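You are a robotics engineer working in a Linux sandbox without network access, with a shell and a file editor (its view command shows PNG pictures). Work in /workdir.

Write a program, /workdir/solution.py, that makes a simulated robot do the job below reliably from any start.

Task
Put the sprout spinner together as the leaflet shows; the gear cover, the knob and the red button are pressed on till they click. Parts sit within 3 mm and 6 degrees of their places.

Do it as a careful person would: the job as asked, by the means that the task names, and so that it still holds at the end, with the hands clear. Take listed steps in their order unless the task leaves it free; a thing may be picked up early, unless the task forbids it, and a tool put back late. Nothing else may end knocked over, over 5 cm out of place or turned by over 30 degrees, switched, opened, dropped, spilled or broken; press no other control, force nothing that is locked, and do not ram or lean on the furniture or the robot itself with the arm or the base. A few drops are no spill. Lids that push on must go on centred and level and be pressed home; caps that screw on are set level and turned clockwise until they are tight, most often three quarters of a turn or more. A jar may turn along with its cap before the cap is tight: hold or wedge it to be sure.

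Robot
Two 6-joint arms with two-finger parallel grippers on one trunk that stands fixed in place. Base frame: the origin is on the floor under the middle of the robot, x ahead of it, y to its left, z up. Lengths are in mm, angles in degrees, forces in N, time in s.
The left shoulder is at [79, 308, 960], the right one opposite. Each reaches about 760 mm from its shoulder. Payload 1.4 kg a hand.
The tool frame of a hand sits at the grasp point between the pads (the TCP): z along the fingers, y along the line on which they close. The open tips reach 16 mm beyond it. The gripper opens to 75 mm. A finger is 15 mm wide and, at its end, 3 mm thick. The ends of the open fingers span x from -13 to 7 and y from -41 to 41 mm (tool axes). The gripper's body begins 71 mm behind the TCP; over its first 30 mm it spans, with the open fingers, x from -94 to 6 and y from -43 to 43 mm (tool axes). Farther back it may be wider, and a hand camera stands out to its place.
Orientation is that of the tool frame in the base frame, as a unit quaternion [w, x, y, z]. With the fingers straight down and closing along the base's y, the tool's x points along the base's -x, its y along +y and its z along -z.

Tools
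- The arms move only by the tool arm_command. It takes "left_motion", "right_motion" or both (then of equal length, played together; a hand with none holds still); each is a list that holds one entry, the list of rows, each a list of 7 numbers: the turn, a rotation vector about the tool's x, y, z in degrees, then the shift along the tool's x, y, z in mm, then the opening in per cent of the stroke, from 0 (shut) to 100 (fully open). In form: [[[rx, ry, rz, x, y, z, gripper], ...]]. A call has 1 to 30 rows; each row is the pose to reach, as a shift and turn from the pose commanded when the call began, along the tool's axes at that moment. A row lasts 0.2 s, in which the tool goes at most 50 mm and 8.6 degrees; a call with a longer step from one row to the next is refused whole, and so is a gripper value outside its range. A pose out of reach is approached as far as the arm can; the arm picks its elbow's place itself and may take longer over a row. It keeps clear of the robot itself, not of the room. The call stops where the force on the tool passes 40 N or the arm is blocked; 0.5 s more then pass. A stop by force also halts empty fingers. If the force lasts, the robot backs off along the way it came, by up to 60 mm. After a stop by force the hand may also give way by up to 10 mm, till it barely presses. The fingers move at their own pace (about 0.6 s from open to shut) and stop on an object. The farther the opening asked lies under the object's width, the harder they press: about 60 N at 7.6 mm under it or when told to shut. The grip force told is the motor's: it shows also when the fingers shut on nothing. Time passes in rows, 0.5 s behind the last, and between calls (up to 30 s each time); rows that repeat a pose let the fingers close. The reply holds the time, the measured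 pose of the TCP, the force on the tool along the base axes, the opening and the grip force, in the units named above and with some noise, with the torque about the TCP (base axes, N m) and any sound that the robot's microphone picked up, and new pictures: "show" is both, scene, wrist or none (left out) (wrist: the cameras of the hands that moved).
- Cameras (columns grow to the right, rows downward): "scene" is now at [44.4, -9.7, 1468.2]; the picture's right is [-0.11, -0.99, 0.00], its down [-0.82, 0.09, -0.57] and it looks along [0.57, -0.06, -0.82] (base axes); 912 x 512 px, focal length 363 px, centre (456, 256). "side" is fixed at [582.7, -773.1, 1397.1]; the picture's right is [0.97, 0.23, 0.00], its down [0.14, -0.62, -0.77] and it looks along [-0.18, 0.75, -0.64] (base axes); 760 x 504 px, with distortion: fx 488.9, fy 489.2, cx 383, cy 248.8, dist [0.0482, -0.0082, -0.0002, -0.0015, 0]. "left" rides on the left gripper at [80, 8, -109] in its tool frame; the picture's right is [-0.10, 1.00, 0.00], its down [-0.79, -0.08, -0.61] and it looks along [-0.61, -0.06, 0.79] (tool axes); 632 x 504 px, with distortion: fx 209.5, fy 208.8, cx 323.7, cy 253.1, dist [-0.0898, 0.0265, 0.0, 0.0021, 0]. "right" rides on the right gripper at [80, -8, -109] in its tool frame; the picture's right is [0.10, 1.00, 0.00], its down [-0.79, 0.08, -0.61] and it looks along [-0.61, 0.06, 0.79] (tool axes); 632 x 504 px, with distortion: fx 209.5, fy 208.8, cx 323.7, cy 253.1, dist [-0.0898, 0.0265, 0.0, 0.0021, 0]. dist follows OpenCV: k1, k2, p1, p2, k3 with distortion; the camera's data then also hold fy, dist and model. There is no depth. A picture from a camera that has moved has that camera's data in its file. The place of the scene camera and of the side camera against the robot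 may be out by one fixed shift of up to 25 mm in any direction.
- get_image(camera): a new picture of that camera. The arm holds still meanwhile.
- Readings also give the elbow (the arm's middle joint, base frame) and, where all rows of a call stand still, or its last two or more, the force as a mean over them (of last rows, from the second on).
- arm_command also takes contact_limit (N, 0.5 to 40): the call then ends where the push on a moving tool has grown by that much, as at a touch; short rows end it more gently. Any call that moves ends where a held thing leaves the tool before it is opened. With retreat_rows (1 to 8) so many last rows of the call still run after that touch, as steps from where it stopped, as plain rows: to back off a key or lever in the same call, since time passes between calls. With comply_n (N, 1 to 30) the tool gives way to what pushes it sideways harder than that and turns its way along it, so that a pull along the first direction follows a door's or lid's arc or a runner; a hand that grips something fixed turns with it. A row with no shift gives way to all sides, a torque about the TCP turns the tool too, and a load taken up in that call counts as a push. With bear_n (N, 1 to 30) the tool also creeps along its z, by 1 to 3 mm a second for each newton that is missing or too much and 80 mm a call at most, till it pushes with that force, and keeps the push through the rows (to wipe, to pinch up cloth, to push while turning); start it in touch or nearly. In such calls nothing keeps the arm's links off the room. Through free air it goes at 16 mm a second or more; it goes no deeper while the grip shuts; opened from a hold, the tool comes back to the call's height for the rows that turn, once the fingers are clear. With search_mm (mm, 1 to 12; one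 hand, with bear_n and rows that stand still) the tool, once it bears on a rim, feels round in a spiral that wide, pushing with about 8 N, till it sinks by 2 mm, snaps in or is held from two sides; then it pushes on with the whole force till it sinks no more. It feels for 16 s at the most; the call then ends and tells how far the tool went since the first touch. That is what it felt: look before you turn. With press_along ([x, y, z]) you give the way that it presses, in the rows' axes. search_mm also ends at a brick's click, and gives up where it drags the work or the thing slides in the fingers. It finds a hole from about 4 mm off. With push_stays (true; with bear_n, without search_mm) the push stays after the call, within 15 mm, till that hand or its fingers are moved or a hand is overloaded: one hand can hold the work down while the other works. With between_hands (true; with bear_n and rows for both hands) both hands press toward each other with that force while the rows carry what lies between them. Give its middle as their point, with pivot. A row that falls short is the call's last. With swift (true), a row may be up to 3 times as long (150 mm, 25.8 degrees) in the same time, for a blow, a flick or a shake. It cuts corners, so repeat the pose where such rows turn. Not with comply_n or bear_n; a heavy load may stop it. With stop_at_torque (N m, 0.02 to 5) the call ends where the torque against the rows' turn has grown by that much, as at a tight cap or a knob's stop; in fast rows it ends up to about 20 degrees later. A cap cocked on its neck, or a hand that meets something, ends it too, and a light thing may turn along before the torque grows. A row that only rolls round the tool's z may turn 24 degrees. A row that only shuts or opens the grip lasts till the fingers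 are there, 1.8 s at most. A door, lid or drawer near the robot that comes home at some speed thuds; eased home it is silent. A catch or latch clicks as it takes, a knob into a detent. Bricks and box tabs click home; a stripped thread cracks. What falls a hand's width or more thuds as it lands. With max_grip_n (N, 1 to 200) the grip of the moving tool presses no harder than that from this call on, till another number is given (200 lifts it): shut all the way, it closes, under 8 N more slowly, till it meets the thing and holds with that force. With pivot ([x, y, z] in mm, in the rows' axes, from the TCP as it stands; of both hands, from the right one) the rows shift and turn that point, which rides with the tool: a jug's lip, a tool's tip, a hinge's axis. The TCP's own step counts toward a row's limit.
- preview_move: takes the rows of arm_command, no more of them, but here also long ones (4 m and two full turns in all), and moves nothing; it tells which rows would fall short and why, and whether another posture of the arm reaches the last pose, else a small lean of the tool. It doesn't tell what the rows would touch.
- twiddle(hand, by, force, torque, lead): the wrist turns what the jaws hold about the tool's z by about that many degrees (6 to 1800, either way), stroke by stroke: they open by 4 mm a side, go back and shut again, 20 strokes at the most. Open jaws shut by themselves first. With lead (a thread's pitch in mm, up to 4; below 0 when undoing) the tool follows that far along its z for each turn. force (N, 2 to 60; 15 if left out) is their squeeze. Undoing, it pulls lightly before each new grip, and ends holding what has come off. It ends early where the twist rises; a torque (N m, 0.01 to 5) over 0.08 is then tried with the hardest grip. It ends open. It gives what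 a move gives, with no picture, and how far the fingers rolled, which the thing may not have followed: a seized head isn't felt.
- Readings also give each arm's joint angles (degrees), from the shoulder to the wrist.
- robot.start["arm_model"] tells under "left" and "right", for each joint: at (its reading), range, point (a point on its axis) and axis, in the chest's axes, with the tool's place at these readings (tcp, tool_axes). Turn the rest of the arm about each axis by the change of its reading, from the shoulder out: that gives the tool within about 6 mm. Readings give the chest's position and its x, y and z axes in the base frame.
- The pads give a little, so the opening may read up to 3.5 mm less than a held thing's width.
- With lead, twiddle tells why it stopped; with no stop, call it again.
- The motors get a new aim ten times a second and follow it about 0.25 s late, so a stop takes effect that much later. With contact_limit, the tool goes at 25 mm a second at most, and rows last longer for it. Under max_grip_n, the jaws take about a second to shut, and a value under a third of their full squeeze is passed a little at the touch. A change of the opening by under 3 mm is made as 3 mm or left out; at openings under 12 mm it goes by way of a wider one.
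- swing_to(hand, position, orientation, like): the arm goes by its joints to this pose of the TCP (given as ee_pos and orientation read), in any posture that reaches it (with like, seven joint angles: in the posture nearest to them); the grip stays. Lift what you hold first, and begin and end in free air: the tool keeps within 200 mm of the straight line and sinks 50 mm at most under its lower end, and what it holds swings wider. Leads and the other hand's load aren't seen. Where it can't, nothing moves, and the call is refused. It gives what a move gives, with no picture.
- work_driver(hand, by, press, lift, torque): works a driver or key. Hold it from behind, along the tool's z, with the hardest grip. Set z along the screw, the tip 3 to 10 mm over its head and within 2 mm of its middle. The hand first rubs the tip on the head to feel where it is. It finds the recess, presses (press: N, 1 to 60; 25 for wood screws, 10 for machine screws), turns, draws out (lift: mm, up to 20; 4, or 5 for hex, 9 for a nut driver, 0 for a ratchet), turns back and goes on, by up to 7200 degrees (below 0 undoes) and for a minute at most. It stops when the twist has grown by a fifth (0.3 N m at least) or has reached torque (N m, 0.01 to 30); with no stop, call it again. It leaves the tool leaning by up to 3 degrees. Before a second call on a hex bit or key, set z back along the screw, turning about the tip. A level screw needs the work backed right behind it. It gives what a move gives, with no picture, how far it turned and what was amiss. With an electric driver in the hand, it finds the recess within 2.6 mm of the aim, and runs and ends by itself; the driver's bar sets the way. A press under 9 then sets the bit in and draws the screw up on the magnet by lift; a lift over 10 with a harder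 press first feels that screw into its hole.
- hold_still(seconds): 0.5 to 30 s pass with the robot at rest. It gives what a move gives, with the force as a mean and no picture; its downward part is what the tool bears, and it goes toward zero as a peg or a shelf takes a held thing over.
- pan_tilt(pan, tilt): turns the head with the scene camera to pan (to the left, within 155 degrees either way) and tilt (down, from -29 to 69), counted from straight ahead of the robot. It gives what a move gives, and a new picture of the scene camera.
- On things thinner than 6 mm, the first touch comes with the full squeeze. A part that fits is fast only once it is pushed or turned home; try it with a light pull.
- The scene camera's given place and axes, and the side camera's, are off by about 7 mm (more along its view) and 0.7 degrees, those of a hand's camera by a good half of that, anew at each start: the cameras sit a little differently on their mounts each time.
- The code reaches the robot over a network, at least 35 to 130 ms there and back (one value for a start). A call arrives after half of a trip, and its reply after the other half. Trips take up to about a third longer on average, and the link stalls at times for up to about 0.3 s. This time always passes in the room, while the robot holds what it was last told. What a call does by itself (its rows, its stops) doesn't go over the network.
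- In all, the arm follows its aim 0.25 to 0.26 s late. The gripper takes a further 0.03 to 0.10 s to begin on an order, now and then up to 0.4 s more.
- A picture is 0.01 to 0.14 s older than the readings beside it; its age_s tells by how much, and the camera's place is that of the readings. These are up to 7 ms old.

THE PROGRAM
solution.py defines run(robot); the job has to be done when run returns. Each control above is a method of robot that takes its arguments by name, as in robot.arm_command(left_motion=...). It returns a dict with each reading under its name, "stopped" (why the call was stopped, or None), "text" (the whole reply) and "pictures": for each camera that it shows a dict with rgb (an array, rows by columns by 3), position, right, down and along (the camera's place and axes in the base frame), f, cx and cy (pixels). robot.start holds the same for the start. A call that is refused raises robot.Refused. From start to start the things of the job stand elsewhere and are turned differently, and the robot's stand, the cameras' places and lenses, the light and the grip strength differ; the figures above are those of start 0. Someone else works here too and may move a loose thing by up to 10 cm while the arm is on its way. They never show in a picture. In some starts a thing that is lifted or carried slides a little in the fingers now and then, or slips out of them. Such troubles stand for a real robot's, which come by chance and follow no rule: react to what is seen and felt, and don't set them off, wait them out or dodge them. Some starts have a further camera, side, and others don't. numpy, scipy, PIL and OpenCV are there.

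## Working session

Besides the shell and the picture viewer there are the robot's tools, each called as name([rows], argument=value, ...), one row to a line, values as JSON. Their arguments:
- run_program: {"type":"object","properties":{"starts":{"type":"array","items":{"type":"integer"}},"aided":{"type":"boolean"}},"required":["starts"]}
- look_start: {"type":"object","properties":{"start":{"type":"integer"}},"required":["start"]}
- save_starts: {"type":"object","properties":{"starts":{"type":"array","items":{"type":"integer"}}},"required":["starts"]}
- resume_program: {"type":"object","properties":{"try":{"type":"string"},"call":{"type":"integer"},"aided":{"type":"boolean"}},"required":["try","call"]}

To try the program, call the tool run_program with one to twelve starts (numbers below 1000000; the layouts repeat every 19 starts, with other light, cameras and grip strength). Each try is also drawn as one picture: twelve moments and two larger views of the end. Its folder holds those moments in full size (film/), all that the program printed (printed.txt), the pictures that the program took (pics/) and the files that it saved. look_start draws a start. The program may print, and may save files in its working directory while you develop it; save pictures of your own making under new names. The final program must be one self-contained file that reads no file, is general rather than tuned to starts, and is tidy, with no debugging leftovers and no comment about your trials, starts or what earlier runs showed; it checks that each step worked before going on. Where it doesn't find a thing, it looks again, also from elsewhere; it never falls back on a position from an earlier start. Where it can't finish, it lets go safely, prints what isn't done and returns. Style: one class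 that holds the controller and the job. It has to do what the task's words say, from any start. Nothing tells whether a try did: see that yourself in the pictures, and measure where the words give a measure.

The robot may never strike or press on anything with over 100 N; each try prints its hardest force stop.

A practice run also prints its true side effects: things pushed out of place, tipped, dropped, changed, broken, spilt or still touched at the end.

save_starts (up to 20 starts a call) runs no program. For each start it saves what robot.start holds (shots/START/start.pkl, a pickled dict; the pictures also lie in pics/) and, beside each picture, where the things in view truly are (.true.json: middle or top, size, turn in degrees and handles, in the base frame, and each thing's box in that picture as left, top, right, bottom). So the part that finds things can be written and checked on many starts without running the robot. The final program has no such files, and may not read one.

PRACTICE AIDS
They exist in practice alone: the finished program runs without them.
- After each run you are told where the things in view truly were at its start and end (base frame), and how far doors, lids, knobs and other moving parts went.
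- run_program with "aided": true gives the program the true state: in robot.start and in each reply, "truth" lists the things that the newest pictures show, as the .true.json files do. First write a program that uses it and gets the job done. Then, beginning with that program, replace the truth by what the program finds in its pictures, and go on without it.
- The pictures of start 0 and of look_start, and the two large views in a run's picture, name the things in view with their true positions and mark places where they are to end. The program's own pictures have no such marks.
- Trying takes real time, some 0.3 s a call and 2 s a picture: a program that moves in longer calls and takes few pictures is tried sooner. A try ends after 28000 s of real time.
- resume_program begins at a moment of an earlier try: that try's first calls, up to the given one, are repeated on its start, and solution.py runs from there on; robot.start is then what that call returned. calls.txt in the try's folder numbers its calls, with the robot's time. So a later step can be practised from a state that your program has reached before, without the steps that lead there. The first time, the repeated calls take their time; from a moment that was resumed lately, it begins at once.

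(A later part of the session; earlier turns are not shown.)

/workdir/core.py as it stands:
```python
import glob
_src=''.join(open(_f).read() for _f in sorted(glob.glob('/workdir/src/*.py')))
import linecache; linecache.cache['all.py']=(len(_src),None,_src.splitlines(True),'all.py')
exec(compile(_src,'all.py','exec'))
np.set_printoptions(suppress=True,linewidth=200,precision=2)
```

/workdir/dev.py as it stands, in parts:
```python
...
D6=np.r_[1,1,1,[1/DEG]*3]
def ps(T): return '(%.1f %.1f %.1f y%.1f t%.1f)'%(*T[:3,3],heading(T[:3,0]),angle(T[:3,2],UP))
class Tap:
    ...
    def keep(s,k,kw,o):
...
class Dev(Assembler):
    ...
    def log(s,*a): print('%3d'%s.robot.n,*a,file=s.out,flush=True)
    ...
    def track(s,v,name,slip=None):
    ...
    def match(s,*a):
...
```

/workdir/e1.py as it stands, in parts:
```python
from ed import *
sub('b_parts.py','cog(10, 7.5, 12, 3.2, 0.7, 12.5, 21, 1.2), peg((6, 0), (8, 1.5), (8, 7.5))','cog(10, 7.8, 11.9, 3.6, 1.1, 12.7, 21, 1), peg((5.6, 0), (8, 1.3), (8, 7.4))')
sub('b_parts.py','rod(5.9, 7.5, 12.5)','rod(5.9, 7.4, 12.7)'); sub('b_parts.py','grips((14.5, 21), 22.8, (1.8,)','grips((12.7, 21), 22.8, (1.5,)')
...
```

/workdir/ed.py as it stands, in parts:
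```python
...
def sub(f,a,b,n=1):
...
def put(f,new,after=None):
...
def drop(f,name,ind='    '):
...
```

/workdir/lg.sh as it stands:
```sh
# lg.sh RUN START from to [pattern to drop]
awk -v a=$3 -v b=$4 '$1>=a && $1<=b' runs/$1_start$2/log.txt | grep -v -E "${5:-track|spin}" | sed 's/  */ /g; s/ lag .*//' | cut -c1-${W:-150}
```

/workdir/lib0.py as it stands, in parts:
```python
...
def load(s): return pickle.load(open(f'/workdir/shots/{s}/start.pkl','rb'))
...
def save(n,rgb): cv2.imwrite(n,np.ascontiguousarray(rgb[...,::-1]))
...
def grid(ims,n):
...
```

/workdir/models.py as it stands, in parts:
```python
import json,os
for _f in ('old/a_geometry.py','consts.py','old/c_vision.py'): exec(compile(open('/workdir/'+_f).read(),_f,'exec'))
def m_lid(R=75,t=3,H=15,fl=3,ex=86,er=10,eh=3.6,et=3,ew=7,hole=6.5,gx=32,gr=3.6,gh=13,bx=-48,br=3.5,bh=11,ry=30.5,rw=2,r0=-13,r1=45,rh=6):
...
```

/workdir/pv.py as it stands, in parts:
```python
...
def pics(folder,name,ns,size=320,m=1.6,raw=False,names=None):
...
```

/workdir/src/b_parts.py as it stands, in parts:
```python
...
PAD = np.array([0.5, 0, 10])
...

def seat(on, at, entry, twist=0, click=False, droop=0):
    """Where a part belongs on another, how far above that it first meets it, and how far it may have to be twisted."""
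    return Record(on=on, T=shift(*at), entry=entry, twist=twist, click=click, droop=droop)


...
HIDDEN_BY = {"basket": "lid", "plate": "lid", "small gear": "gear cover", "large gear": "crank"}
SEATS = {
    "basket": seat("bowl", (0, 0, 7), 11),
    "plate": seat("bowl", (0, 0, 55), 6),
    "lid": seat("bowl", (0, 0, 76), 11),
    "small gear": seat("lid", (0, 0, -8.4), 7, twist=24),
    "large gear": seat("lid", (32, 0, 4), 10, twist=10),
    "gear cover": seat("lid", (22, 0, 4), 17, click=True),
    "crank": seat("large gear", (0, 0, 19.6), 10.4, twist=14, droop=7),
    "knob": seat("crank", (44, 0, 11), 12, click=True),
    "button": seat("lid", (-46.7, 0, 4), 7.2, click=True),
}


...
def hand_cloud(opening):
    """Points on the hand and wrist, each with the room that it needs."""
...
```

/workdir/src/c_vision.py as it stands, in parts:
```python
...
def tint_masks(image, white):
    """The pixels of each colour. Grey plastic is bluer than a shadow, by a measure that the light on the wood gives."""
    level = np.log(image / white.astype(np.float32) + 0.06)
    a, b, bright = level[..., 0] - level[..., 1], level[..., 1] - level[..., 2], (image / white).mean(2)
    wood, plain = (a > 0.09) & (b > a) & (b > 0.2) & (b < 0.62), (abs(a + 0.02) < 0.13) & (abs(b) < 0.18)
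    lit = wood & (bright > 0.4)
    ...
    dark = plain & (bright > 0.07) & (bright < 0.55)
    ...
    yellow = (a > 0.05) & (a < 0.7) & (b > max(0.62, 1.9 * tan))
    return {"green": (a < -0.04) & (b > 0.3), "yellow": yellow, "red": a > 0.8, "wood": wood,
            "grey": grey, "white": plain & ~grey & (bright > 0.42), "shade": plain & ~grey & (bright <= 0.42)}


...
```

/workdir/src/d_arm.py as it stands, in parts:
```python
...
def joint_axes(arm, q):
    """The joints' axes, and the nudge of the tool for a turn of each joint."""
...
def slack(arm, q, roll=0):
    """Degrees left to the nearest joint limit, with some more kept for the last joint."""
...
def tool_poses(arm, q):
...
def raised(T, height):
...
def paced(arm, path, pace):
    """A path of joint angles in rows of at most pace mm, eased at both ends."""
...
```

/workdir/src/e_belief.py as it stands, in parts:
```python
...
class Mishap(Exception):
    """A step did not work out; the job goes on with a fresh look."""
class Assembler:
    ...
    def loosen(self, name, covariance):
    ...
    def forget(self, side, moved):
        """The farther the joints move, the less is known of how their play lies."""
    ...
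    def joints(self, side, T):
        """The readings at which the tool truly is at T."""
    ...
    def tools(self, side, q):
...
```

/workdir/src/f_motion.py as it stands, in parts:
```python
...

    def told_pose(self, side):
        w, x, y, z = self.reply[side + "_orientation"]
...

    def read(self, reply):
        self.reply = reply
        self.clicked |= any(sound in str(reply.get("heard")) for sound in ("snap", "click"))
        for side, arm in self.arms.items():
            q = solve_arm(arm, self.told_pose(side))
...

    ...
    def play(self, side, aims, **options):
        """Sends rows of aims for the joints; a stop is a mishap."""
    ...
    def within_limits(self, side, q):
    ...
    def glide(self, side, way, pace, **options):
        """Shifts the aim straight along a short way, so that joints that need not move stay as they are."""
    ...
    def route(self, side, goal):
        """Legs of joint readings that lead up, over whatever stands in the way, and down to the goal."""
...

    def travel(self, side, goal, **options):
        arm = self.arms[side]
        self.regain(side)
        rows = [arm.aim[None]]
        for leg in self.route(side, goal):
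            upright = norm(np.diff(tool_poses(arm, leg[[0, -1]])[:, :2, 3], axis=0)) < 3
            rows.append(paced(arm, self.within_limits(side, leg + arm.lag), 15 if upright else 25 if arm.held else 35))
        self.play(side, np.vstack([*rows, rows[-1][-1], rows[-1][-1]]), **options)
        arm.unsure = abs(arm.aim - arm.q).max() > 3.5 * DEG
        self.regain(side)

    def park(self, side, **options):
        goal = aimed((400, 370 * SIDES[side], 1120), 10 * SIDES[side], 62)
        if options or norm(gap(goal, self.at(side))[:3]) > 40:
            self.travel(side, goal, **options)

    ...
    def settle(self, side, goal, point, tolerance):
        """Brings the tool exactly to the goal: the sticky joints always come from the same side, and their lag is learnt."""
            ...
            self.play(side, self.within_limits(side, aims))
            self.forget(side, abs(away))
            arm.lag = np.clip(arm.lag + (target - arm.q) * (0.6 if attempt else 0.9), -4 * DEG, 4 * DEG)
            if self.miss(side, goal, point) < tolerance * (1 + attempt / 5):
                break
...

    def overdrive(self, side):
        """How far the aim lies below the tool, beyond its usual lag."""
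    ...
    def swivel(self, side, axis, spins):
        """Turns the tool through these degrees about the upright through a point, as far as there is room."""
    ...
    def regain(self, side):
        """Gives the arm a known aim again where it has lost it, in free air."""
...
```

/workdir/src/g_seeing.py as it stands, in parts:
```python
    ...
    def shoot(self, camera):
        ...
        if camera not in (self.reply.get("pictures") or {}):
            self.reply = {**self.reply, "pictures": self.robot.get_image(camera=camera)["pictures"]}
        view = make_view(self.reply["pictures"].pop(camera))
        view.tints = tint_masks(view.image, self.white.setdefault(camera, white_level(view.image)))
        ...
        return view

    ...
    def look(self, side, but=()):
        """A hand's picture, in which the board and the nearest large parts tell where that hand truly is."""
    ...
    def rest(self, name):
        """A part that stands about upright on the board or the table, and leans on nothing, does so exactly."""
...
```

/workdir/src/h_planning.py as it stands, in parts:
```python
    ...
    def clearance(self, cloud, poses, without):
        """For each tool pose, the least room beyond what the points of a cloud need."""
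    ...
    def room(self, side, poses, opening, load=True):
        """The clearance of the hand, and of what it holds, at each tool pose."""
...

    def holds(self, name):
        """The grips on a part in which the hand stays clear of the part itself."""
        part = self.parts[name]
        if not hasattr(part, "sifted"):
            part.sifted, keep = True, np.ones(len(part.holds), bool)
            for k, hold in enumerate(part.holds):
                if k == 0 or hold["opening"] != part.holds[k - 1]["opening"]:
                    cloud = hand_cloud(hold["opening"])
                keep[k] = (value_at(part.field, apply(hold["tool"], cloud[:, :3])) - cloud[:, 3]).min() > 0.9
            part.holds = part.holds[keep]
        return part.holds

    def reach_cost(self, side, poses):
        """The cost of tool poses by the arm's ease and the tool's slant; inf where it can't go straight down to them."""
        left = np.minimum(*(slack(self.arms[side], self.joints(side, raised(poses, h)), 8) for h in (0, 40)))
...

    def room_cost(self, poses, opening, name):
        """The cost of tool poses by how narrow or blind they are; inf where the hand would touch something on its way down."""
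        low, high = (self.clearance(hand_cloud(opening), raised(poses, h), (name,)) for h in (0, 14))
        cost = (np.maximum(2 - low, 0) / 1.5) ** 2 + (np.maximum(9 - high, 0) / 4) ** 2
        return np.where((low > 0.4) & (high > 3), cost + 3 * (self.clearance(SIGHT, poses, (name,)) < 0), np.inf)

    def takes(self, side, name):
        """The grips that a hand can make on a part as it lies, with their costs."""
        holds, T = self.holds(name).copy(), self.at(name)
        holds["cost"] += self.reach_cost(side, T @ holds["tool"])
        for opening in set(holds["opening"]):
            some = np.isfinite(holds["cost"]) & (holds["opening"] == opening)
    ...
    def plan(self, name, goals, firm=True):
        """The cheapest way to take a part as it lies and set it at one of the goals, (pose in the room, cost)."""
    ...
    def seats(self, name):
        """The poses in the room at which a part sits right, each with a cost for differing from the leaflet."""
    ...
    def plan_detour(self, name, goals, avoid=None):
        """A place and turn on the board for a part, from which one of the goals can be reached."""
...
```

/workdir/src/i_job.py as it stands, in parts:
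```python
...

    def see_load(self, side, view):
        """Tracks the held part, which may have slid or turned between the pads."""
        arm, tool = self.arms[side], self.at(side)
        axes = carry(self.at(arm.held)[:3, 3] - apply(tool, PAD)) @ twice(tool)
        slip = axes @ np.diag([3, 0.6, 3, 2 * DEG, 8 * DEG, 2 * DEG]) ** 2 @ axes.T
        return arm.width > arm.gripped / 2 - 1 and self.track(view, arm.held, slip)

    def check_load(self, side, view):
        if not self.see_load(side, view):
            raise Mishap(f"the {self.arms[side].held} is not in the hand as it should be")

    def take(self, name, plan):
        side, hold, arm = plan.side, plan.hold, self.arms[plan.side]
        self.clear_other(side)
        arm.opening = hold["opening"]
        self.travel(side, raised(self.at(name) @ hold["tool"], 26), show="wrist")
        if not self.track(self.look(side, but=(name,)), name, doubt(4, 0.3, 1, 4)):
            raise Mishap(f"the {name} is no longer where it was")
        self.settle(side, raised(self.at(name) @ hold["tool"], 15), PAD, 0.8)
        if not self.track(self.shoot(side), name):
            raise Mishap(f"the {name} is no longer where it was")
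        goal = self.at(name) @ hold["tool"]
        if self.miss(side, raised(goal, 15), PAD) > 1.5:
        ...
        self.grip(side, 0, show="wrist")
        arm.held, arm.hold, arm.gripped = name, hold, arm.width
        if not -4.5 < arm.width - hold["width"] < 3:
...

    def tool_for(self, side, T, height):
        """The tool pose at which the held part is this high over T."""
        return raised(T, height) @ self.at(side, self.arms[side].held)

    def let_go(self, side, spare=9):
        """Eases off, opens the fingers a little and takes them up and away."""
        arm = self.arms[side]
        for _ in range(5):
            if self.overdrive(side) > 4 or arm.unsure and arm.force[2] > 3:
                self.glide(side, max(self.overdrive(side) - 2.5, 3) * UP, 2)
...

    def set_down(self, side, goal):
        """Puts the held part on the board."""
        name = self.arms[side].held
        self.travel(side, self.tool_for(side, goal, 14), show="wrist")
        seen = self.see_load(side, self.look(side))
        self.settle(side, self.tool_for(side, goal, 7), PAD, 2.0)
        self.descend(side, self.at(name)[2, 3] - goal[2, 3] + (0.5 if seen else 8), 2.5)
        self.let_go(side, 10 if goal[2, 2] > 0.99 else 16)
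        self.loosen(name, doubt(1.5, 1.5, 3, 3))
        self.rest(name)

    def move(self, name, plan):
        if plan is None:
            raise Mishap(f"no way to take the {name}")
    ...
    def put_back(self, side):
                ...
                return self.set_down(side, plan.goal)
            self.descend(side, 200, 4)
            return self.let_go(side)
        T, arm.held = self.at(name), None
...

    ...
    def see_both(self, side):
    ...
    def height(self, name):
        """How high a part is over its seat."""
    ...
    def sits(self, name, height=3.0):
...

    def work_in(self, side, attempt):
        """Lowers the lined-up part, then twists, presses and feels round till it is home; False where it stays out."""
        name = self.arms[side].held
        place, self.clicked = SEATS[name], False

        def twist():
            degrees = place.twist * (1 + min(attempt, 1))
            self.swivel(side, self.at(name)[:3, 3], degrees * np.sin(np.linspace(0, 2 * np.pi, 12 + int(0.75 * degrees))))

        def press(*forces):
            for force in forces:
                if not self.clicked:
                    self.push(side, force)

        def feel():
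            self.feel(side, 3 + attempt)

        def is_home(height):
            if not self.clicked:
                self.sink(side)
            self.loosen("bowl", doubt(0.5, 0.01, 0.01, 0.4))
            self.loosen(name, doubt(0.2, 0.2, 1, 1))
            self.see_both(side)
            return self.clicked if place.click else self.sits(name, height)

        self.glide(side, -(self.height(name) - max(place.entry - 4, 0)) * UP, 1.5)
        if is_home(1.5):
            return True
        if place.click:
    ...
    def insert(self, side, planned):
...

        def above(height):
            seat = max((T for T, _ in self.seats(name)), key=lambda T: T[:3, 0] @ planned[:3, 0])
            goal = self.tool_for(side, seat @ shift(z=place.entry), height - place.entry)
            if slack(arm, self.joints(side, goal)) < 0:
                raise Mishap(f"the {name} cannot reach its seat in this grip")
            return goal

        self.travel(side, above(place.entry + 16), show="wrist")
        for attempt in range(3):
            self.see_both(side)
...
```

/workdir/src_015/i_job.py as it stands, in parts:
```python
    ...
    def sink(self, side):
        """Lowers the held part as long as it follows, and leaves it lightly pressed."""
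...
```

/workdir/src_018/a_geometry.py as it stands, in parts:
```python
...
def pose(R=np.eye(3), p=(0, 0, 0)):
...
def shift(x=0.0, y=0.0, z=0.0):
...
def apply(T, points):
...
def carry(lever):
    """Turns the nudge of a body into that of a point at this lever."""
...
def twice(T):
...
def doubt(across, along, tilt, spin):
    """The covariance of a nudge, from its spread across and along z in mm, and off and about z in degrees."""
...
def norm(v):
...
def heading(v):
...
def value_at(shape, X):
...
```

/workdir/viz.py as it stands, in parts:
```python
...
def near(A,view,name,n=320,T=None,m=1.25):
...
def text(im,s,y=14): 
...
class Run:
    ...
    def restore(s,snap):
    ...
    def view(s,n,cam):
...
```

View /workdir/v/a.png

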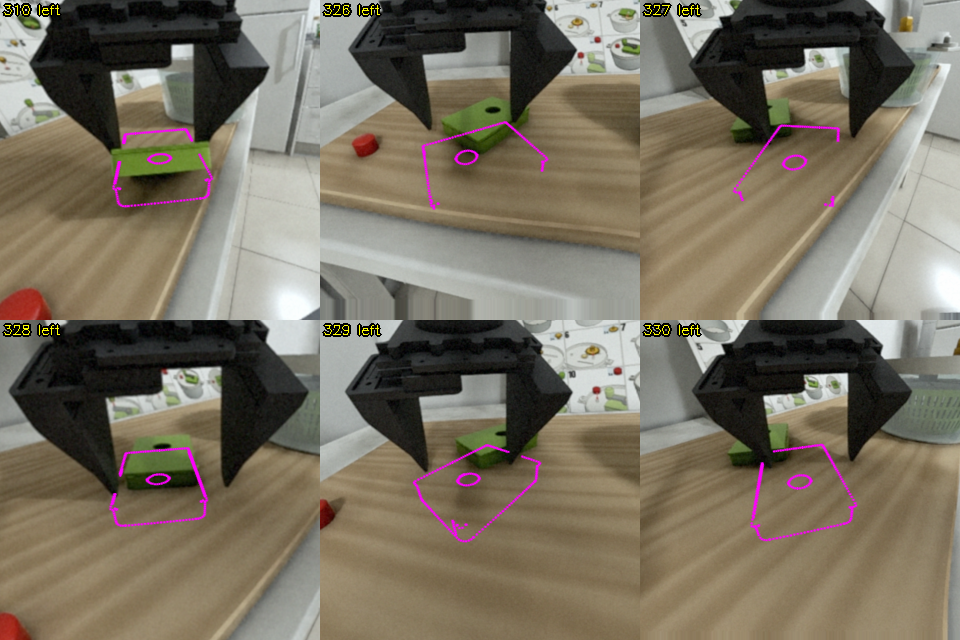

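```bash
cd /workdir; cat > t40.py <<'E'
from dev import *
import glob,re
def light(folder):
    f=open(folder+'/calls.pkl','rb')
    while True:
        try: k,kw,o=pickle.load(f)
        except EOFError: return
        yield k,kw,o
for f in sorted(glob.glob('runs/019_start*')):
    R=list(light(f)); idx=[]
    for l in open(f+'/log.txt'):
        w=l.split()
        if len(w)>2 and w[1]=='settle': idx+=range(int(w[0])-int(w[2])+1,int(w[0])+1)
    trav=[n for n,(k,kw,o) in enumerate(R) if k=='arm_command' and kw.get('show')=='wrist' and len((kw.get('left_motion') or kw.get('right_motion'))[0])>9]
    def F(n):
        k,kw,o=R[n]; s='left' if 'left_motion' in kw else 'right'; return o.get(s+'_mean force',o[s+'_wrist_force'])
    for tag,I in (('settle',idx),('travel',trav)):
        X=np.array([F(n) for n in I if R[n][0]=='arm_command']); N=norm(X)
        print(f[14:],tag,len(X),'|F| 50/95/99',np.percentile(N,[50,95,99]).round(1),'z',np.percentile(X[:,2],[1,50,97]).round(1),'big',[(n,np.round(F(n)).astype(int).tolist()) for n in I if R[n][0]=='arm_command' and norm(F(n))>4.5][:4])
E
python t40.py
```

```text
13 settle 18 |F| 50/95/99 [ 1.7 13.5 13.6] z [-0.2  1.4 13. ] big [(55, [1, 2, 6]), (56, [-2, 2, 7]), (57, [-2, 0, 11]), (58, [-7, 4, 10])]
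13 travel 61 |F| 50/95/99 [2.4 6.1 7. ] z [-1.2 -0.2  1.1] big [(14, [-4, 3, -1]), (43, [-5, 3, 0]), (70, [-5, 1, -1]), (72, [4, 0, 1])]
16 settle 120 |F| 50/95/99 [1.2 4.3 5.6] z [-1.7  0.1  1.1] big [(114, [5, -3, 0]), (261, [-5, 5, -2]), (345, [-4, 4, -1]), (456, [-4, 3, 0])]
16 travel 72 |F| 50/95/99 [1.5 4.4 5.3] z [-1.3  0.2  1.5] big [(14, [-4, -3, 0]), (39, [5, 3, 0]), (166, [-4, -1, 0])]
20 settle 137 |F| 50/95/99 [1.1 2.6 5.3] z [-1.3  0.2  1.2] big [(106, [5, -5, -1]), (125, [-6, 1, 1])]
20 travel 82 |F| 50/95/99 [1.4 4.9 5.4] z [-1.4  0.3  1.5] big [(14, [-5, -4, -1]), (37, [4, 2, 0]), (47, [4, 1, -2]), (118, [-5, -1, 0])]
22 settle 176 |F| 50/95/99 [1.3 4.4 7.1] z [-1.8  0.1  1.6] big [(25, [-5, 5, 0]), (91, [-5, 1, -1]), (133, [-6, 4, -1]), (134, [4, -3, 0])]
22 travel 105 |F| 50/95/99 [1.8 4.4 6. ] z [-1.5 -0.   1.3] big [(14, [-5, 4, -1]), (23, [-3, 4, 0]), (56, [-5, -3, -1]), (300, [4, -3, 0])]
23 settle 120 |F| 50/95/99 [1.3 3.3 8.4] z [-1.9  0.   1.1] big [(21, [-5, 6, 0]), (117, [4, -2, 0]), (157, [6, -5, 0]), (194, [-7, -4, -2])]
23 travel 79 |F| 50/95/99 [1.8 4.6 5.8] z [-1.7  0.2  1.4] big [(14, [-4, -3, -1]), (38, [-5, -3, -1]), (61, [-4, -3, 0]), (75, [4, 3, -2])]
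25 settle 34 |F| 50/95/99 [ 1.1 29.9 31.4] z [-1.5  0.4 26.8] big [(41, [5, 2, 0]), (135, [-3, -3, 0]), (161, [-3, 6, 13]), (162, [-3, 11, 24])]
25 travel 142 |F| 50/95/99 [1.6 5.4 6.7] z [-2.2  0.1  1.6] big [(14, [-4, -3, -1]), (15, [-5, -2, -1]), (19, [-3, 4, 0]), (62, [-5, 2, 0])]
28 settle 194 |F| 50/95/99 [1.1 4.3 6.4] z [-1.2  0.   1.1] big [(40, [-6, -1, 0]), (64, [-7, 2, 0]), (114, [-5, 3, 0]), (137, [-7, 1, 0])]
28 travel 75 |F| 50/95/99 [1.5 4.4 5.3] z [-0.9  0.4  1.2] big [(15, [-5, -2, -1]), (37, [-5, -2, -1]), (146, [4, 2, -1])]
31 settle 175 |F| 50/95/99 [1.3 4.  5.9] z [-1.5  0.2  1.3] big [(191, [4, 2, 2]), (192, [-5, -4, -1]), (202, [-5, -2, -2]), (254, [5, 3, 0])]
31 travel 66 |F| 50/95/99 [1.6 5.4 6.4] z [-1.8  0.2  1.4] big [(8, [-4, 3, -1]), (14, [-5, -3, -1]), (25, [4, 2, -2]), (38, [-5, 3, 0])]
36 settle 48 |F| 50/95/99 [1.4 5.6 8. ] z [-1.6  0.1  1.4] big [(62, [4, -3, 1]), (73, [4, -4, -2]), (196, [-5, -6, 1]), (215, [-4, -6, 1])]
36 travel 57 |F| 50/95/99 [2.3 5.8 7.5] z [-1.9 -0.1  1.2] big [(14, [-6, 4, -1]), (36, [-4, -3, 1]), (56, [4, -2, 0]), (57, [-5, 3, 0])]
37 settle 177 |F| 50/95/99 [1.4 3.1 6.3] z [-1.7  0.2  1.6] big [(57, [6, -5, 0]), (87, [-4, -3, 1]), (134, [-3, -3, -2]), (180, [4, -4, 1])]
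37 travel 81 |F| 50/95/99 [1.4 4.  5.3] z [-1.7  0.1  1.5] big [(25, [-3, 4, -2]), (115, [-4, -2, 0]), (208, [-4, -4, -2])]
38 settle 126 |F| 50/95/99 [ 1.3 10.5 13.6] z [-1.2  0.2 11.4] big [(48, [5, 0, 0]), (90, [-8, 3, 0]), (121, [4, -3, 0]), (162, [6, 4, 0])]
38 travel 89 |F| 50/95/99 [2.4 5.8 6.5] z [-1.8  0.1  3.1] big [(8, [-4, 3, -1]), (10, [-4, 1, -2]), (14, [-5, -3, -1]), (44, [5, -1, 1])]
46 settle 174 |F| 50/95/99 [1.2 3.9 7.7] z [-1.1  0.2  1.3] big [(83, [7, -1, 0]), (154, [-9, -2, 0]), (173, [6, 1, 0]), (184, [5, 4, -1])]
46 travel 81 |F| 50/95/99 [1.7 5.  5.6] z [-1.6  0.1  1.3] big [(14, [-4, 3, -1]), (54, [-5, 3, -1]), (77, [-4, -4, -1]), (80, [-5, 1, 0])]
```

```bash
cd /workdir; W=190 bash lg.sh 019 23 412 419 "spin|regain|glide|track .* (board|plate|lid|basket|bowl|large|cover|crank|knob)"; W=190 bash lg.sh 019 20 431 433 "spin|regain|glide|track .* (board|plate|lid|basket|bowl|large|cover|crank|knob)";  W=190 bash lg.sh 019 20 239 245 "spin|regain|glide"; W=190 bash lg.sh 019 20 308 316 "spin|regain|track .* (board|plate|lid|basket|bowl|large|cover|knob)"; python - <<'E'
from pv import *
ims=pics('runs/019_start23','button',[416,418],300,2.5)+pics('runs/019_start20','button',[433],300,2.5)+pics('runs/019_start20','lid',[245],300,1.2,names=['bowl','gear cover'])+pics('runs/019_start20','crank',[313,316],300,1.5)
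save('v/a.png',grid(ims,3))
E
```

```text
413 settle 2 miss 0.22 dz 0.3
414 track left button OK q0.77 c0.99 s1 d[-0. 0.4 2.1 -0.1 -0.1 0.1]
415 descend left -0.5
416 grip 0 w 18.7 f 49.3
416 track left button NO q0.26 c0.49 s0 d[ 0.1 0.4 -0.6 -0. 0.1 0. ] | q0.27 c0.50 s2 d[ 0.1 0.5 0.1 -1.7 0.2 0.1]
416 load button False [-0.9 0. -0.2 -0. -0.1 0.3] w 18.7 
418 track left button NO q0.59 c0.53 s1 d[ 0.1 0.5 -0.3 0. 0.1 0.1] | q0.65 c0.52 s3 d[ 0.1 0.6 0.7 -2. 0.2 0.3]
418 load button False [-0.9 0. -0.2 -0. -0.1 0.3] w 18.7 
418 >>> the button is not in the hand as it should be
418 LYING button left cost 0.1 pitch 20/20 yaw -90/-55 w 20.0 to (454.2 229.6 759.6 y34.6 t0.0) 0.2s
419 track left button NO q0.54 c0.56 s0 d[0.1 0.3 0.3 0.2 0.1 0. ] | q0.53 c0.55 s1 d[ 0.1 0.4 0.6 -0.5 0.1 0.1]
419 load button False [-0.9 0. -0.3 -0. -0.1 0.3] w 18.7 
431 track left button OK q0.40 c0.82 s0 d[ 0. -0. -0.1 -0. 0. 0. ] | q0.39 c0.82 s0 d[ 0. -0. 0. 0.1 0.1 0. ]
431 load button True [-0.2 0.3 0. -0.6 0.1 -0.3] w 18.6 
431 INSERT button
433 track left button NO q0.30 c0.57 s0 d[-0. -0. 0.3 -0.1 0.1 -0. ] | q0.36 c0.56 s15 d[ 0.1 0.8 -0.5 -5.4 1.1 0.3]
433 load button False [-0.2 0.3 -0. -0.6 0.1 -0.3] w 18.6 (-1.6 -1.0 23.1 y150.5 t0.1)
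433 >>> the button is not in the hand as it should be
433 LYING button left cost 0.1 pitch 20/20 yaw -149/63 w 20.0 to (407.3 121.3 758.0 y-27.1 t0.0) 0.1s
239 track right board OK q0.86 c1.00 s1 d[ 0.8 -0.8 0.1 0.1 0.1 0.2]
239 track right large gear OK q0.14 c0.68 s0 d[-0.3 0.1 0. -0. 0.2 -0.2]
239 track right small gear NO q0.08 c0.00 s0 d[ 0.1 0.2 -0.8 0.2 -0.1 -0.3]
239 track right lid NO q0.05 c1.00 s0 d[-0. -0. -0.5 -0.1 0. -0. ]
239 track right bowl NO q0.10 c1.00 s0 d[-0.1 0. 0. 0.1 -0.1 0. ]
239 track right gear cover OK q0.62 c0.99 s2 d[-0.2 -0.3 0.3 -0. 0. -0. ] | q0.59 c0.98 s3 d[-0.2 -0.2 -0.7 0.3 -0.3 0. ]
239 load gear cover True [-0. -0. 0.4 0.3 0.2 0.4] w 56.6 (1.4 -1.1 27.2 y-0.0 t0.6)
244 settle 5 miss 0.14 dz -0.3
245 track right board OK q0.90 c1.00 s2 d[-0. -1.2 -0.8 0.1 -0.1 0.1]
245 track right large gear NO q0.13 c0.52 s0 d[-0.3 0.3 0.3 0.1 0.1 -0. ]
245 track right small gear NO q0.05 c0.00 s0 d[-0. -0. 0.1 -0. 0. 0. ]
245 track right lid NO q0.05 c1.00 s0 d[ 0.1 -0.1 -0.2 -0. 0. 0. ]
245 track right bowl NO q0.10 c1.00 s0 d[-0.1 -0. -0. -0. -0. 0. ]
245 >>> the bowl is no longer where it was
245 STACK
310 settle 3 miss 0.74 dz 0.5
311 track right crank OK q0.27 c0.97 s2 d[-1. -1. 0.3 0. 0.3 -0.2]
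312 glide -17.0 went -16.8 over 0.2 F [-0.4 -0.3 0.8] 
312 descend left -0.6
313 grip 0 w 18.4 f 56.8
314 grip 27.4 w 27.4 f 0.2
315 glide 31.3 went 21.2 over -9.7 F [ 0.2 0.2 -1.2] 
316 glide 5.0 went 4.8 over -10.0 F [ 0.3 -0.3 -0.6] 
316 >>> the fingers did not close on the crank
316 FIT crank
```

View /workdir/v/a.png

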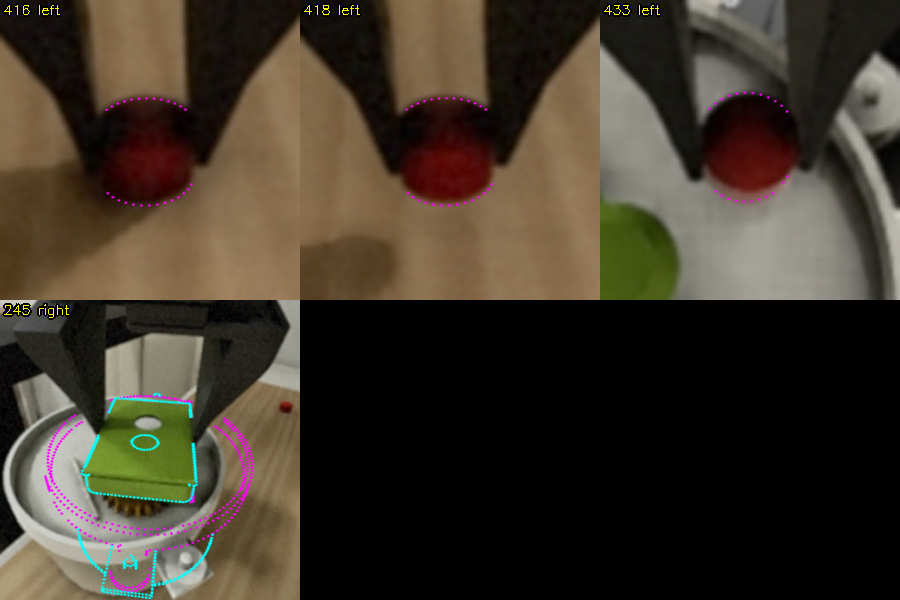

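```bash
cd /workdir; cp -r src src_019; python - <<'E'
from ed import *
# --- contact checks
put('f_motion.py','''
    def check_free(self, side):
        """A push on a hand that should be in free air is a mishap."""
        arm = self.arms[side]
        if arm.force[2] > 4 or norm(arm.force) > 14:
            arm.unsure = True
            raise Mishap(f"the {side} hand has met something")
''',after='route')
put('f_motion.py','''
    def travel(self, side, goal, **options):
        arm = self.arms[side]
        self.regain(side)
        rows = [arm.aim[None]]
        for leg in self.route(side, goal):
            upright = norm(np.diff(tool_poses(arm, leg[[0, -1]])[:, :2, 3], axis=0)) < 3
            rows.append(paced(arm, self.within_limits(side, leg + arm.lag), 15 if upright else 25 if arm.held else 35))
        self.play(side, np.vstack([*rows, rows[-1][-1], rows[-1][-1]]), **options)
        self.check_free(side)
        if norm(self.tools(side, arm.aim - arm.lag)[:3, 3] - self.at(side)[:3, 3]) > 10:
            arm.lag = arm.aim - arm.q
        arm.unsure = abs(arm.aim - arm.q).max() > 3.5 * DEG
        self.regain(side)
''')
sub('f_motion.py','''            self.forget(side, abs(away))
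''','''            self.forget(side, abs(away))
            self.check_free(side)
''')
put('f_motion.py','''
    def descend(self, side, depth, pace, step=20):
        """Goes straight down by depth, or till something holds the tool up; gives what is left of the way."""
        level = self.at(side)[2, 3] - depth
        for _ in range(6 + int(depth / step)):
            self.glide(side, -min(depth + 0.8, step) * UP, pace if depth > 4 else 1.5)
            depth = self.at(side)[2, 3] - level
            if depth < 0.3 or self.overdrive(side) > 6:
                break
        return depth
''')
drop('f_motion.py','feel')
put('f_motion.py','''
    def push(self, side, forces):
        """Adds these forces, one a row, to what the hand bears on, by bending its springy joints just so far."""
        arm = self.arms[side]
        extra = np.asarray(forces) @ joint_axes(arm, arm.q)[1][:3] / STIFFNESS
        depth = norm(tool_poses(arm, arm.aim + extra)[:, :3, 3] - tool_poses(arm, arm.q)[:3, 3]).max()
        self.play(side, self.within_limits(side, arm.aim + np.vstack([extra * min(118 / depth, 1), np.zeros((2, 6))])))

    def press(self, side, force):
        """Presses straight down on what the hand already touches, and eases off again."""
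        self.push(side, np.outer(np.r_[np.linspace(0.1, 1, 10), 1, 1, 1, np.linspace(0.8, 0.2, 4)], -force * UP))

    def stir(self, side, toward, force):
        """Shoves a part that rests on a rim toward its seat, and then round in circles."""
        t = heading(toward) * DEG + np.r_[np.zeros(6), np.linspace(0, 4 * np.pi, 20)]
        size = force * np.r_[np.linspace(0.3, 1, 5), 1, np.linspace(0.6, 1, 20)]
        self.push(side, np.c_[size * np.cos(t), size * np.sin(t), 0 * t])
''')
sub('f_motion.py','''        self.clicked |= any(sound in str(reply.get("heard")) for sound in ("snap", "click"))
''','''        self.listen(reply)
''')
put('f_motion.py','''
    def listen(self, reply):
        self.clicked |= any(sound in str(reply.get("heard")) for sound in ("snap", "click"))
''',after='told_pose')
sub('g_seeing.py','''            self.reply = {**self.reply, "pictures": self.robot.get_image(camera=camera)["pictures"]}
''','''            reply = self.robot.get_image(camera=camera)
            self.listen(reply)
            self.reply = {**self.reply, "pictures": reply["pictures"]}
''')
# --- corridor
put('h_planning.py','''
    def room_cost(self, poses, opening, name):
        """The cost of tool poses by how narrow or blind they are; inf where the hand would touch something on its way down."""
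        cloud = hand_cloud(opening)
        low, high = (self.clearance(cloud, raised(poses, h), (name,)) for h in (0, 14))
        for h in range(26, 90, 12):
            some = (low > 0.4) & (high > 3) & (poses[:, 2, 3] + h < self.at("board")[2, 3] + 115)
            high[some] = np.minimum(high[some], self.clearance(cloud, raised(poses[some], h), (name,)))
        cost = (np.maximum(2 - low, 0) / 1.5) ** 2 + (np.maximum(9 - high, 0) / 4) ** 2
        return np.where((low > 0.4) & (high > 3), cost + 3 * (self.clearance(SIGHT, poses, (name,)) < 0), np.inf)
''')
put('h_planning.py','''
    def holds(self, name):
        """The grips on a part in which the hand stays clear of the part itself, and nothing stops the fingers early."""
        part = self.parts[name]
        if not hasattr(part, "sifted"):
            part.sifted, keep = True, np.ones(len(part.holds), bool)
            for field, spare, least in (("opening", 0, 0.9), ("width", 4, 0)):
                for width in set(part.holds[field]):
                    cloud, some = hand_cloud(width + spare), part.holds[field] == width
                    keep[some] &= [(value_at(part.field, apply(T, cloud[:, :3])) - cloud[:, 3] * (spare == 0)).min() > least
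                                   for T in part.holds["tool"][some]]
            part.holds = part.holds[keep]
        return part.holds
''')
E
cat > t41.py <<'E'
from viz import *
import importlib
r=Run('runs/019_start25'); A=r.A
import copy
for name,p in A.parts.items():
    H=p.holds; old=np.array([(value_at(p.field,apply(h['tool'],(c:=hand_cloud(h['opening']))[:,:3]))-c[:,3]).min()>.9 for h in H])
    new=A.holds(name); print(name,len(H),{float(w):(int((H['width'][old]==w).sum()),int((new['width']==w).sum())) for w in set(H['width'])})
sn=[x for x in r.S if x['tag']=='plan' and x['n']==156][0]; r.restore(sn)
def show():
    t=time.process_time(); p=A.plan('small gear',A.seats('small gear')); print(p and (p.side,p.cost,ps(A.at('small gear')@p.hold['tool'])),time.process_time()-t)
    t=time.process_time(); p=A.plan_detour('small gear',A.seats('small gear')); print(' detour',p and (p.side,p.cost,ps(A.at('small gear')@p.hold['tool'])),time.process_time()-t)
show()
A.add('small gear','board',inv(A.at('board'))@pose(rz(-5),(500.9,75.5,754.8)),doubt(1,1,1,1)); show()
E
python t41.py
```

```text
bowl 3456 {3.0: (626, 330)}
basket 5184 {18.0: (178, 178), 3.0: (960, 514)}
plate 1728 {22.0: (648, 648)}
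lid 1728 {3.0: (528, 476)}
small gear 720 {22.8: (360, 360), 23.8: (360, 360)}
large gear 2592 {14.0: (727, 727), 47.5: (864, 864)}
gear cover 216 {58.0: (216, 216)}
crank 1224 {24.0: (774, 648), 66.0: (72, 72), 13.6: (144, 91)}
knob 1728 {23.0: (1728, 1728)}
button 1728 {20.0: (1728, 1728)}
('left', np.float64(3.223203106056691), '(419.8 102.3 784.8 y133.8 t140.0)') 0.22006200999999947
 detour ('left', np.float64(4.240952831725962), '(419.8 102.3 784.8 y133.8 t140.0)') 4.152586422999995
('left', np.float64(1.7517484687828282), '(502.4 79.1 785.5 y-113.0 t160.0)') 0.1834000399999951
 detour ('left', np.float64(1.48370400990478), '(502.4 79.1 785.5 y-113.0 t160.0)') 4.627519169999999
```

```bash
cd /workdir; python - <<'E'
from ed import *
put('h_planning.py','''
    def holds(self, name):
        """The grips on a part in which the hand stays clear of the part itself, and nothing stops the fingers early."""
        part = self.parts[name]

        def clear(hold):
            wide, narrow = clouds[hold["opening"]], clouds[max(hold["width"], 12) + 4]
            return ((value_at(part.field, apply(hold["tool"], wide[:, :3])) - wide[:, 3]).min() > 0.9
                    and value_at(part.field, apply(hold["tool"], narrow[:, :3])).min() > 0)

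        if not hasattr(part, "sifted"):
            clouds = {width: hand_cloud(width) for width in {*part.holds["opening"], *np.maximum(part.holds["width"], 12) + 4}}
            part.sifted, part.holds = True, part.holds[[clear(hold) for hold in part.holds]]
        return part.holds
''')
put('i_job.py','''
    def see_load(self, side, view):
        """Tracks the held part, which may have slid down or turned between the pads."""
        arm, tool = self.arms[side], self.at(side)
        name, pad = arm.held, apply(tool, PAD)
        axes = carry(self.at(name)[:3, 3] - pad) @ twice(tool)
        slip = axes @ np.diag([3, 0.6, 3, 2 * DEG, 8 * DEG, 2 * DEG]) ** 2 @ axes.T
        if arm.width < arm.gripped / 2 - 1:
            return None
        fit = self.match(view, name)
        if not fit or not fit.good or fit.quality < 0.6 * arm.quality:
            camera, down = self.at(view.frame), tool[:3, 1] * tool[2, 1] - UP
            fits = [self.match(view, name, twice(camera).T @ slip @ twice(camera),
                               inv(camera) @ pose(rot(tool[:3, 1] * turn * DEG), pad + slide * down) @ shift(*-pad) @ self.at(name))
                    for turn in range(-45, 46, 15) for slide in (0, 7, 14, 21)]
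            best = max((fit for fit in fits if fit and fit.good), key=lambda fit: fit.quality, default=None)
            if best and best.surprise > 16 and best.quality > 1.3 * (fit.quality if fit else 0) + 0.06:
                self.add(name, side, self.at(view.frame, side) @ best.T, twice(tool).T @ slip @ twice(tool))
        fit = self.track(view, name, slip)
        arm.quality = fit.quality if fit else arm.quality
        return fit
''')
sub('i_job.py','arm.held, arm.hold, arm.gripped = name, hold, arm.width','arm.held, arm.hold, arm.gripped, arm.quality = name, hold, arm.width, 0.0')
put('i_job.py','''
    def tool_for(self, side, T, height):
        """The tool pose at which the held part is this high over T, provided that its grip lets it get down to T."""
        arm = self.arms[side]
        tool = T @ self.at(side, arm.held)
        if slack(arm, self.joints(side, tool)) < -1.4 or self.room(side, tool[None], arm.width, load=False)[0] < -3:
            raise Mishap(f"the {arm.held} cannot get to its place in this grip")
        return raised(tool, height)
''')
put('i_job.py','''
    def set_down(self, side, goal):
        """Puts the held part on the board."""
        name = self.arms[side].held
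        self.travel(side, self.tool_for(side, goal, 30), show="wrist")
        seen = self.see_load(side, self.look(side))
        if seen:
            self.settle(side, self.tool_for(side, goal, 12), PAD, 2.0)
        self.descend(side, self.at(name)[2, 3] - goal[2, 3] + (0.5 if seen else 10), 2.5, 7)
        self.let_go(side, 10 if goal[2, 2] > 0.99 else 16)
        self.loosen(name, doubt(1.5, 1.5, 3, 3))
        self.rest(name)
''')
sub('i_job.py','''            self.descend(side, 200, 4)
''','''            self.descend(side, 200, 4, 8)
''')
put('i_job.py','''
    def work_in(self, side, attempt):
        """Lowers the lined-up part, then twists, shoves and presses till it is home; False where it stays out."""
        name = self.arms[side].held
        place = SEATS[name]

        def twist():
            degrees = place.twist * (1 + min(attempt, 1))
            self.swivel(side, self.at(name)[:3, 3], degrees * np.sin(np.linspace(0, 2 * np.pi, 12 + int(0.75 * degrees))))

        def stir():
            self.stir(side, (self.at(place.on) @ place.T - self.at(name))[:3, 3], 2.5 + attempt / 2)

        def is_down(height):
            self.sink(side)
            self.loosen("bowl", doubt(0.5, 0.01, 0.01, 0.4))
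            self.loosen(name, doubt(0.2, 0.2, 1, 1))
            self.see_both(side)
            return self.sits(name, height)

        self.glide(side, -(self.height(name) - max(place.entry - 4, 0)) * UP, 1.5)
        down = is_down(1.5)
        for step in [twist] * bool(place.twist) + [lambda: self.press(side, 6), stir] + [twist] * bool(place.twist):
            if not down and not (place.click and self.clicked):
                step()
                down = is_down(place.down)
        return self.press_home(side) if place.click and (down or self.clicked) else down
''')
put('i_job.py','''
    def press_home(self, side):
        """Presses ever harder on a part till it clicks."""
        for force in (8, 14, 20, 27):
            try:
                if not self.clicked:
                    self.press(side, force)
            except Mishap:
                break
        return self.clicked
''',after='sits')
sub('i_job.py','''            goal = self.tool_for(side, seat @ shift(z=place.entry), height - place.entry)
            if slack(arm, self.joints(side, goal)) < 0:
                raise Mishap(f"the {name} cannot reach its seat in this grip")
            return goal
''','''            return self.tool_for(side, seat, height)
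''')
sub('i_job.py','''        self.travel(side, above(place.entry + 16), show="wrist")
''','''        self.travel(side, above(place.entry + 22), show="wrist")
        self.clicked = False
''')
sub('b_parts.py','''def seat(on, at, entry, twist=0, click=False, droop=0):
    """Where a part belongs on another, how far above that it first meets it, and how far it may have to be twisted."""
    return Record(on=on, T=shift(*at), entry=entry, twist=twist, click=click, droop=droop)''','''def seat(on, at, entry, down, twist=0, click=False, droop=0):
    """Where a part belongs on another, how high over that it first meets it and last catches, and how far to twist it."""
    return Record(on=on, T=shift(*at), entry=entry, down=down, twist=twist, click=click, droop=droop)''')
s=open('src/b_parts.py').read()
a=s.index('SEATS = {'); b=s.index('}\n',a)+2
s=s[:a]+'''SEATS = {
    "basket": seat("bowl", (0, 0, 7), 11, 5),
    "plate": seat("bowl", (0, 0, 55), 6, 2.7),
    "lid": seat("bowl", (0, 0, 76), 11, 5),
    "small gear": seat("lid", (0, 0, -8.4), 7, 3.2, twist=24),
    "large gear": seat("lid", (32, 0, 4), 10, 4.5, twist=10),
    "gear cover": seat("lid", (22, 0, 4.4), 17, 2.5, click=True),
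    "crank": seat("large gear", (0, 0, 19.6), 10.4, 4.7, twist=14, droop=7),
    "knob": seat("crank", (44, 0, 11), 12, 5, click=True),
    "button": seat("lid", (-46.7, 0, 4), 7.2, 3.2, click=True),
}
'''+s[b:]
open('src/b_parts.py','w').write(s)
sub('c_vision.py','"red": a > 0.8,','"red": a > np.clip(3 * bright + 0.2, 0.5, 0.8),')
E
cat > t42.py <<'E'
from viz import *
def case(f,n,side):
    r=Run(f); v=r.view(n,side); A=r.A; arm=A.arms[side]; name=arm.held; arm.quality=.5; T=A.at(name,side); t=time.process_time(); A.track(v,'board')
    fit=A.see_load(side,v); print(f[5:],n,name,fit and 'q%.2f c%.2f'%(fit.quality,fit.cover),(gap(A.at(name,side),T)*D6).round(1),'%.1fs'%(time.process_time()-t))
    return text(near(A,v,name,240,m=1.3 if A.parts[name].radius>30 else 2.2),n)
ims=[case('runs/019_start%d'%s,n,side) for s,n,side in [(13,54,'left'),(38,310,'left'),(23,416,'left'),(23,418,'left'),(20,433,'left'),(46,93,'left'),(20,331,'right'),(28,211,'right')]]
save('v/a.png',grid(ims,4))
E
python t42.py
```

```text
019_start13 54 bowl q0.54 c1.00 [ 3.6  1.5 16.3 -0.7 -1.   0.3] 1.8s
019_start38 310 gear cover q0.47 c1.00 [ 5.5 -0.1 -2.9  0.2 32.4 -0.3] 1.4s
019_start23 416 button q0.26 c0.72 [-0.2  0.1 -0.2 -0.2  0.  -0.1] 0.7s
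019_start23 418 button q0.59 c0.75 [-0.2  0.1 -0.5 -0.2  0.   0. ] 0.1s
019_start20 433 button q0.31 c0.74 [-0.  -0.   0.  -0.  -0.1 -0.1] 0.1s
019_start46 93 basket q0.41 c0.90 [ -3.4   0.2   5.4  -0.3 -17.6   0.3] 1.7s
019_start20 331 crank q0.51 c0.79 [-1.1 -0.2 -0.7 -1.  10.7 -0.5] 0.1s
019_start28 211 large gear q0.43 c0.81 [ 1.2  0.1 -5.5  1.2 -2.  -5.9] 1.7s
```

View /workdir/v/a.png

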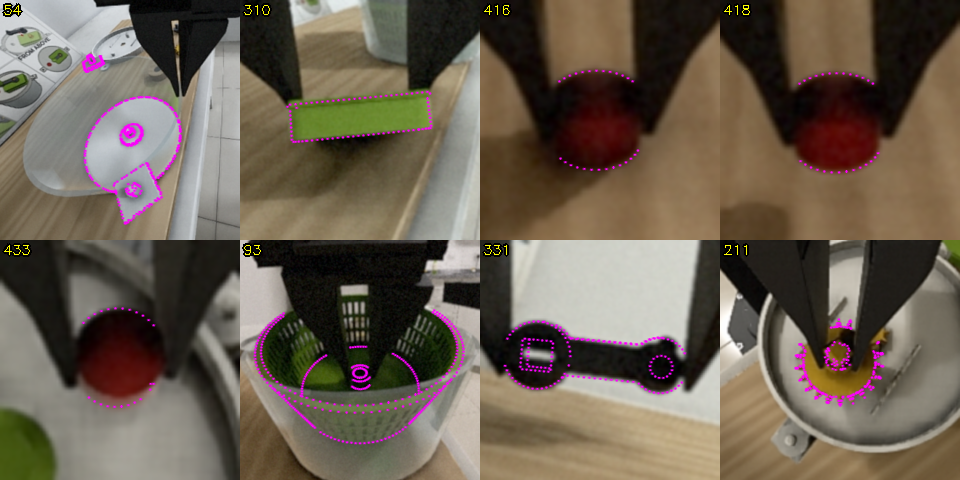

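```bash
cd /workdir; python - <<'E'
import re,glob,collections,numpy as np
st=collections.defaultdict(list)
for f in sorted(glob.glob('runs/019_start*/log.txt')):
    if 'start36' in f: continue
    cur={}; ins=None
    for l in open(f):
        m=re.match(r'\s*(\d+)\s+track \w+ (.*) (OK|NO) (?:q([\d.]+))?',l)
        if m: cur.setdefault(m[1],{})[m[2]]=float(m[4] or 0)*(m[3]=='OK')
        if ' INSERT ' in l: ins=l.split('INSERT ')[1].strip()
        if ' FIT ' in l or '>>>' in l: ins=None
        m=re.match(r'\s*(\d+)\s+load',l)
        if m and ins and m[1] in cur: st[ins].append([cur[m[1]].get(k,np.nan) for k in ('bowl','basket','plate','lid')]+[int(f[14:16]),int(m[1])])
np.set_printoptions(precision=2,suppress=True)
for k,v in st.items():
    v=np.array(v); best=np.nanmax(v[:,:4],1); print(k,len(v),'seen share',(v[:,:4]>0).mean(0),'best q pct',np.percentile(best,[0,3,10,50]),v[best<.2][:,4:].astype(int).tolist()[:6])
E
```

```text
basket 43 seen share [1.   1.   0.   0.12] best q pct [0.36 0.38 0.39 0.49] []
plate 40 seen share [1.   0.85 1.   0.97] best q pct [0.52 0.52 0.54 0.61] []
lid 47 seen share [1.   0.23 0.62 1.  ] best q pct [0.44 0.54 0.55 0.65] []
small gear 42 seen share [0.95 0.   0.   1.  ] best q pct [0.53 0.54 0.55 0.64] []
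large gear 42 seen share [0.33 0.   0.   1.  ] best q pct [0.47 0.47 0.48 0.57] []
gear cover 237 seen share [0.23 0.   0.   0.99] best q pct [0.   0.13 0.54 0.6 ] [[20, 239], [22, 430], [22, 435], [22, 440], [22, 445], [22, 447]]
crank 19 seen share [0.21 0.   0.   1.  ] best q pct [0.52 0.53 0.55 0.62] []
knob 21 seen share [0.9 0.  0.  1. ] best q pct [0.53 0.53 0.53 0.58] []
button 18 seen share [0.67 0.   0.   1.  ] best q pct [0.54 0.55 0.55 0.64] []
```

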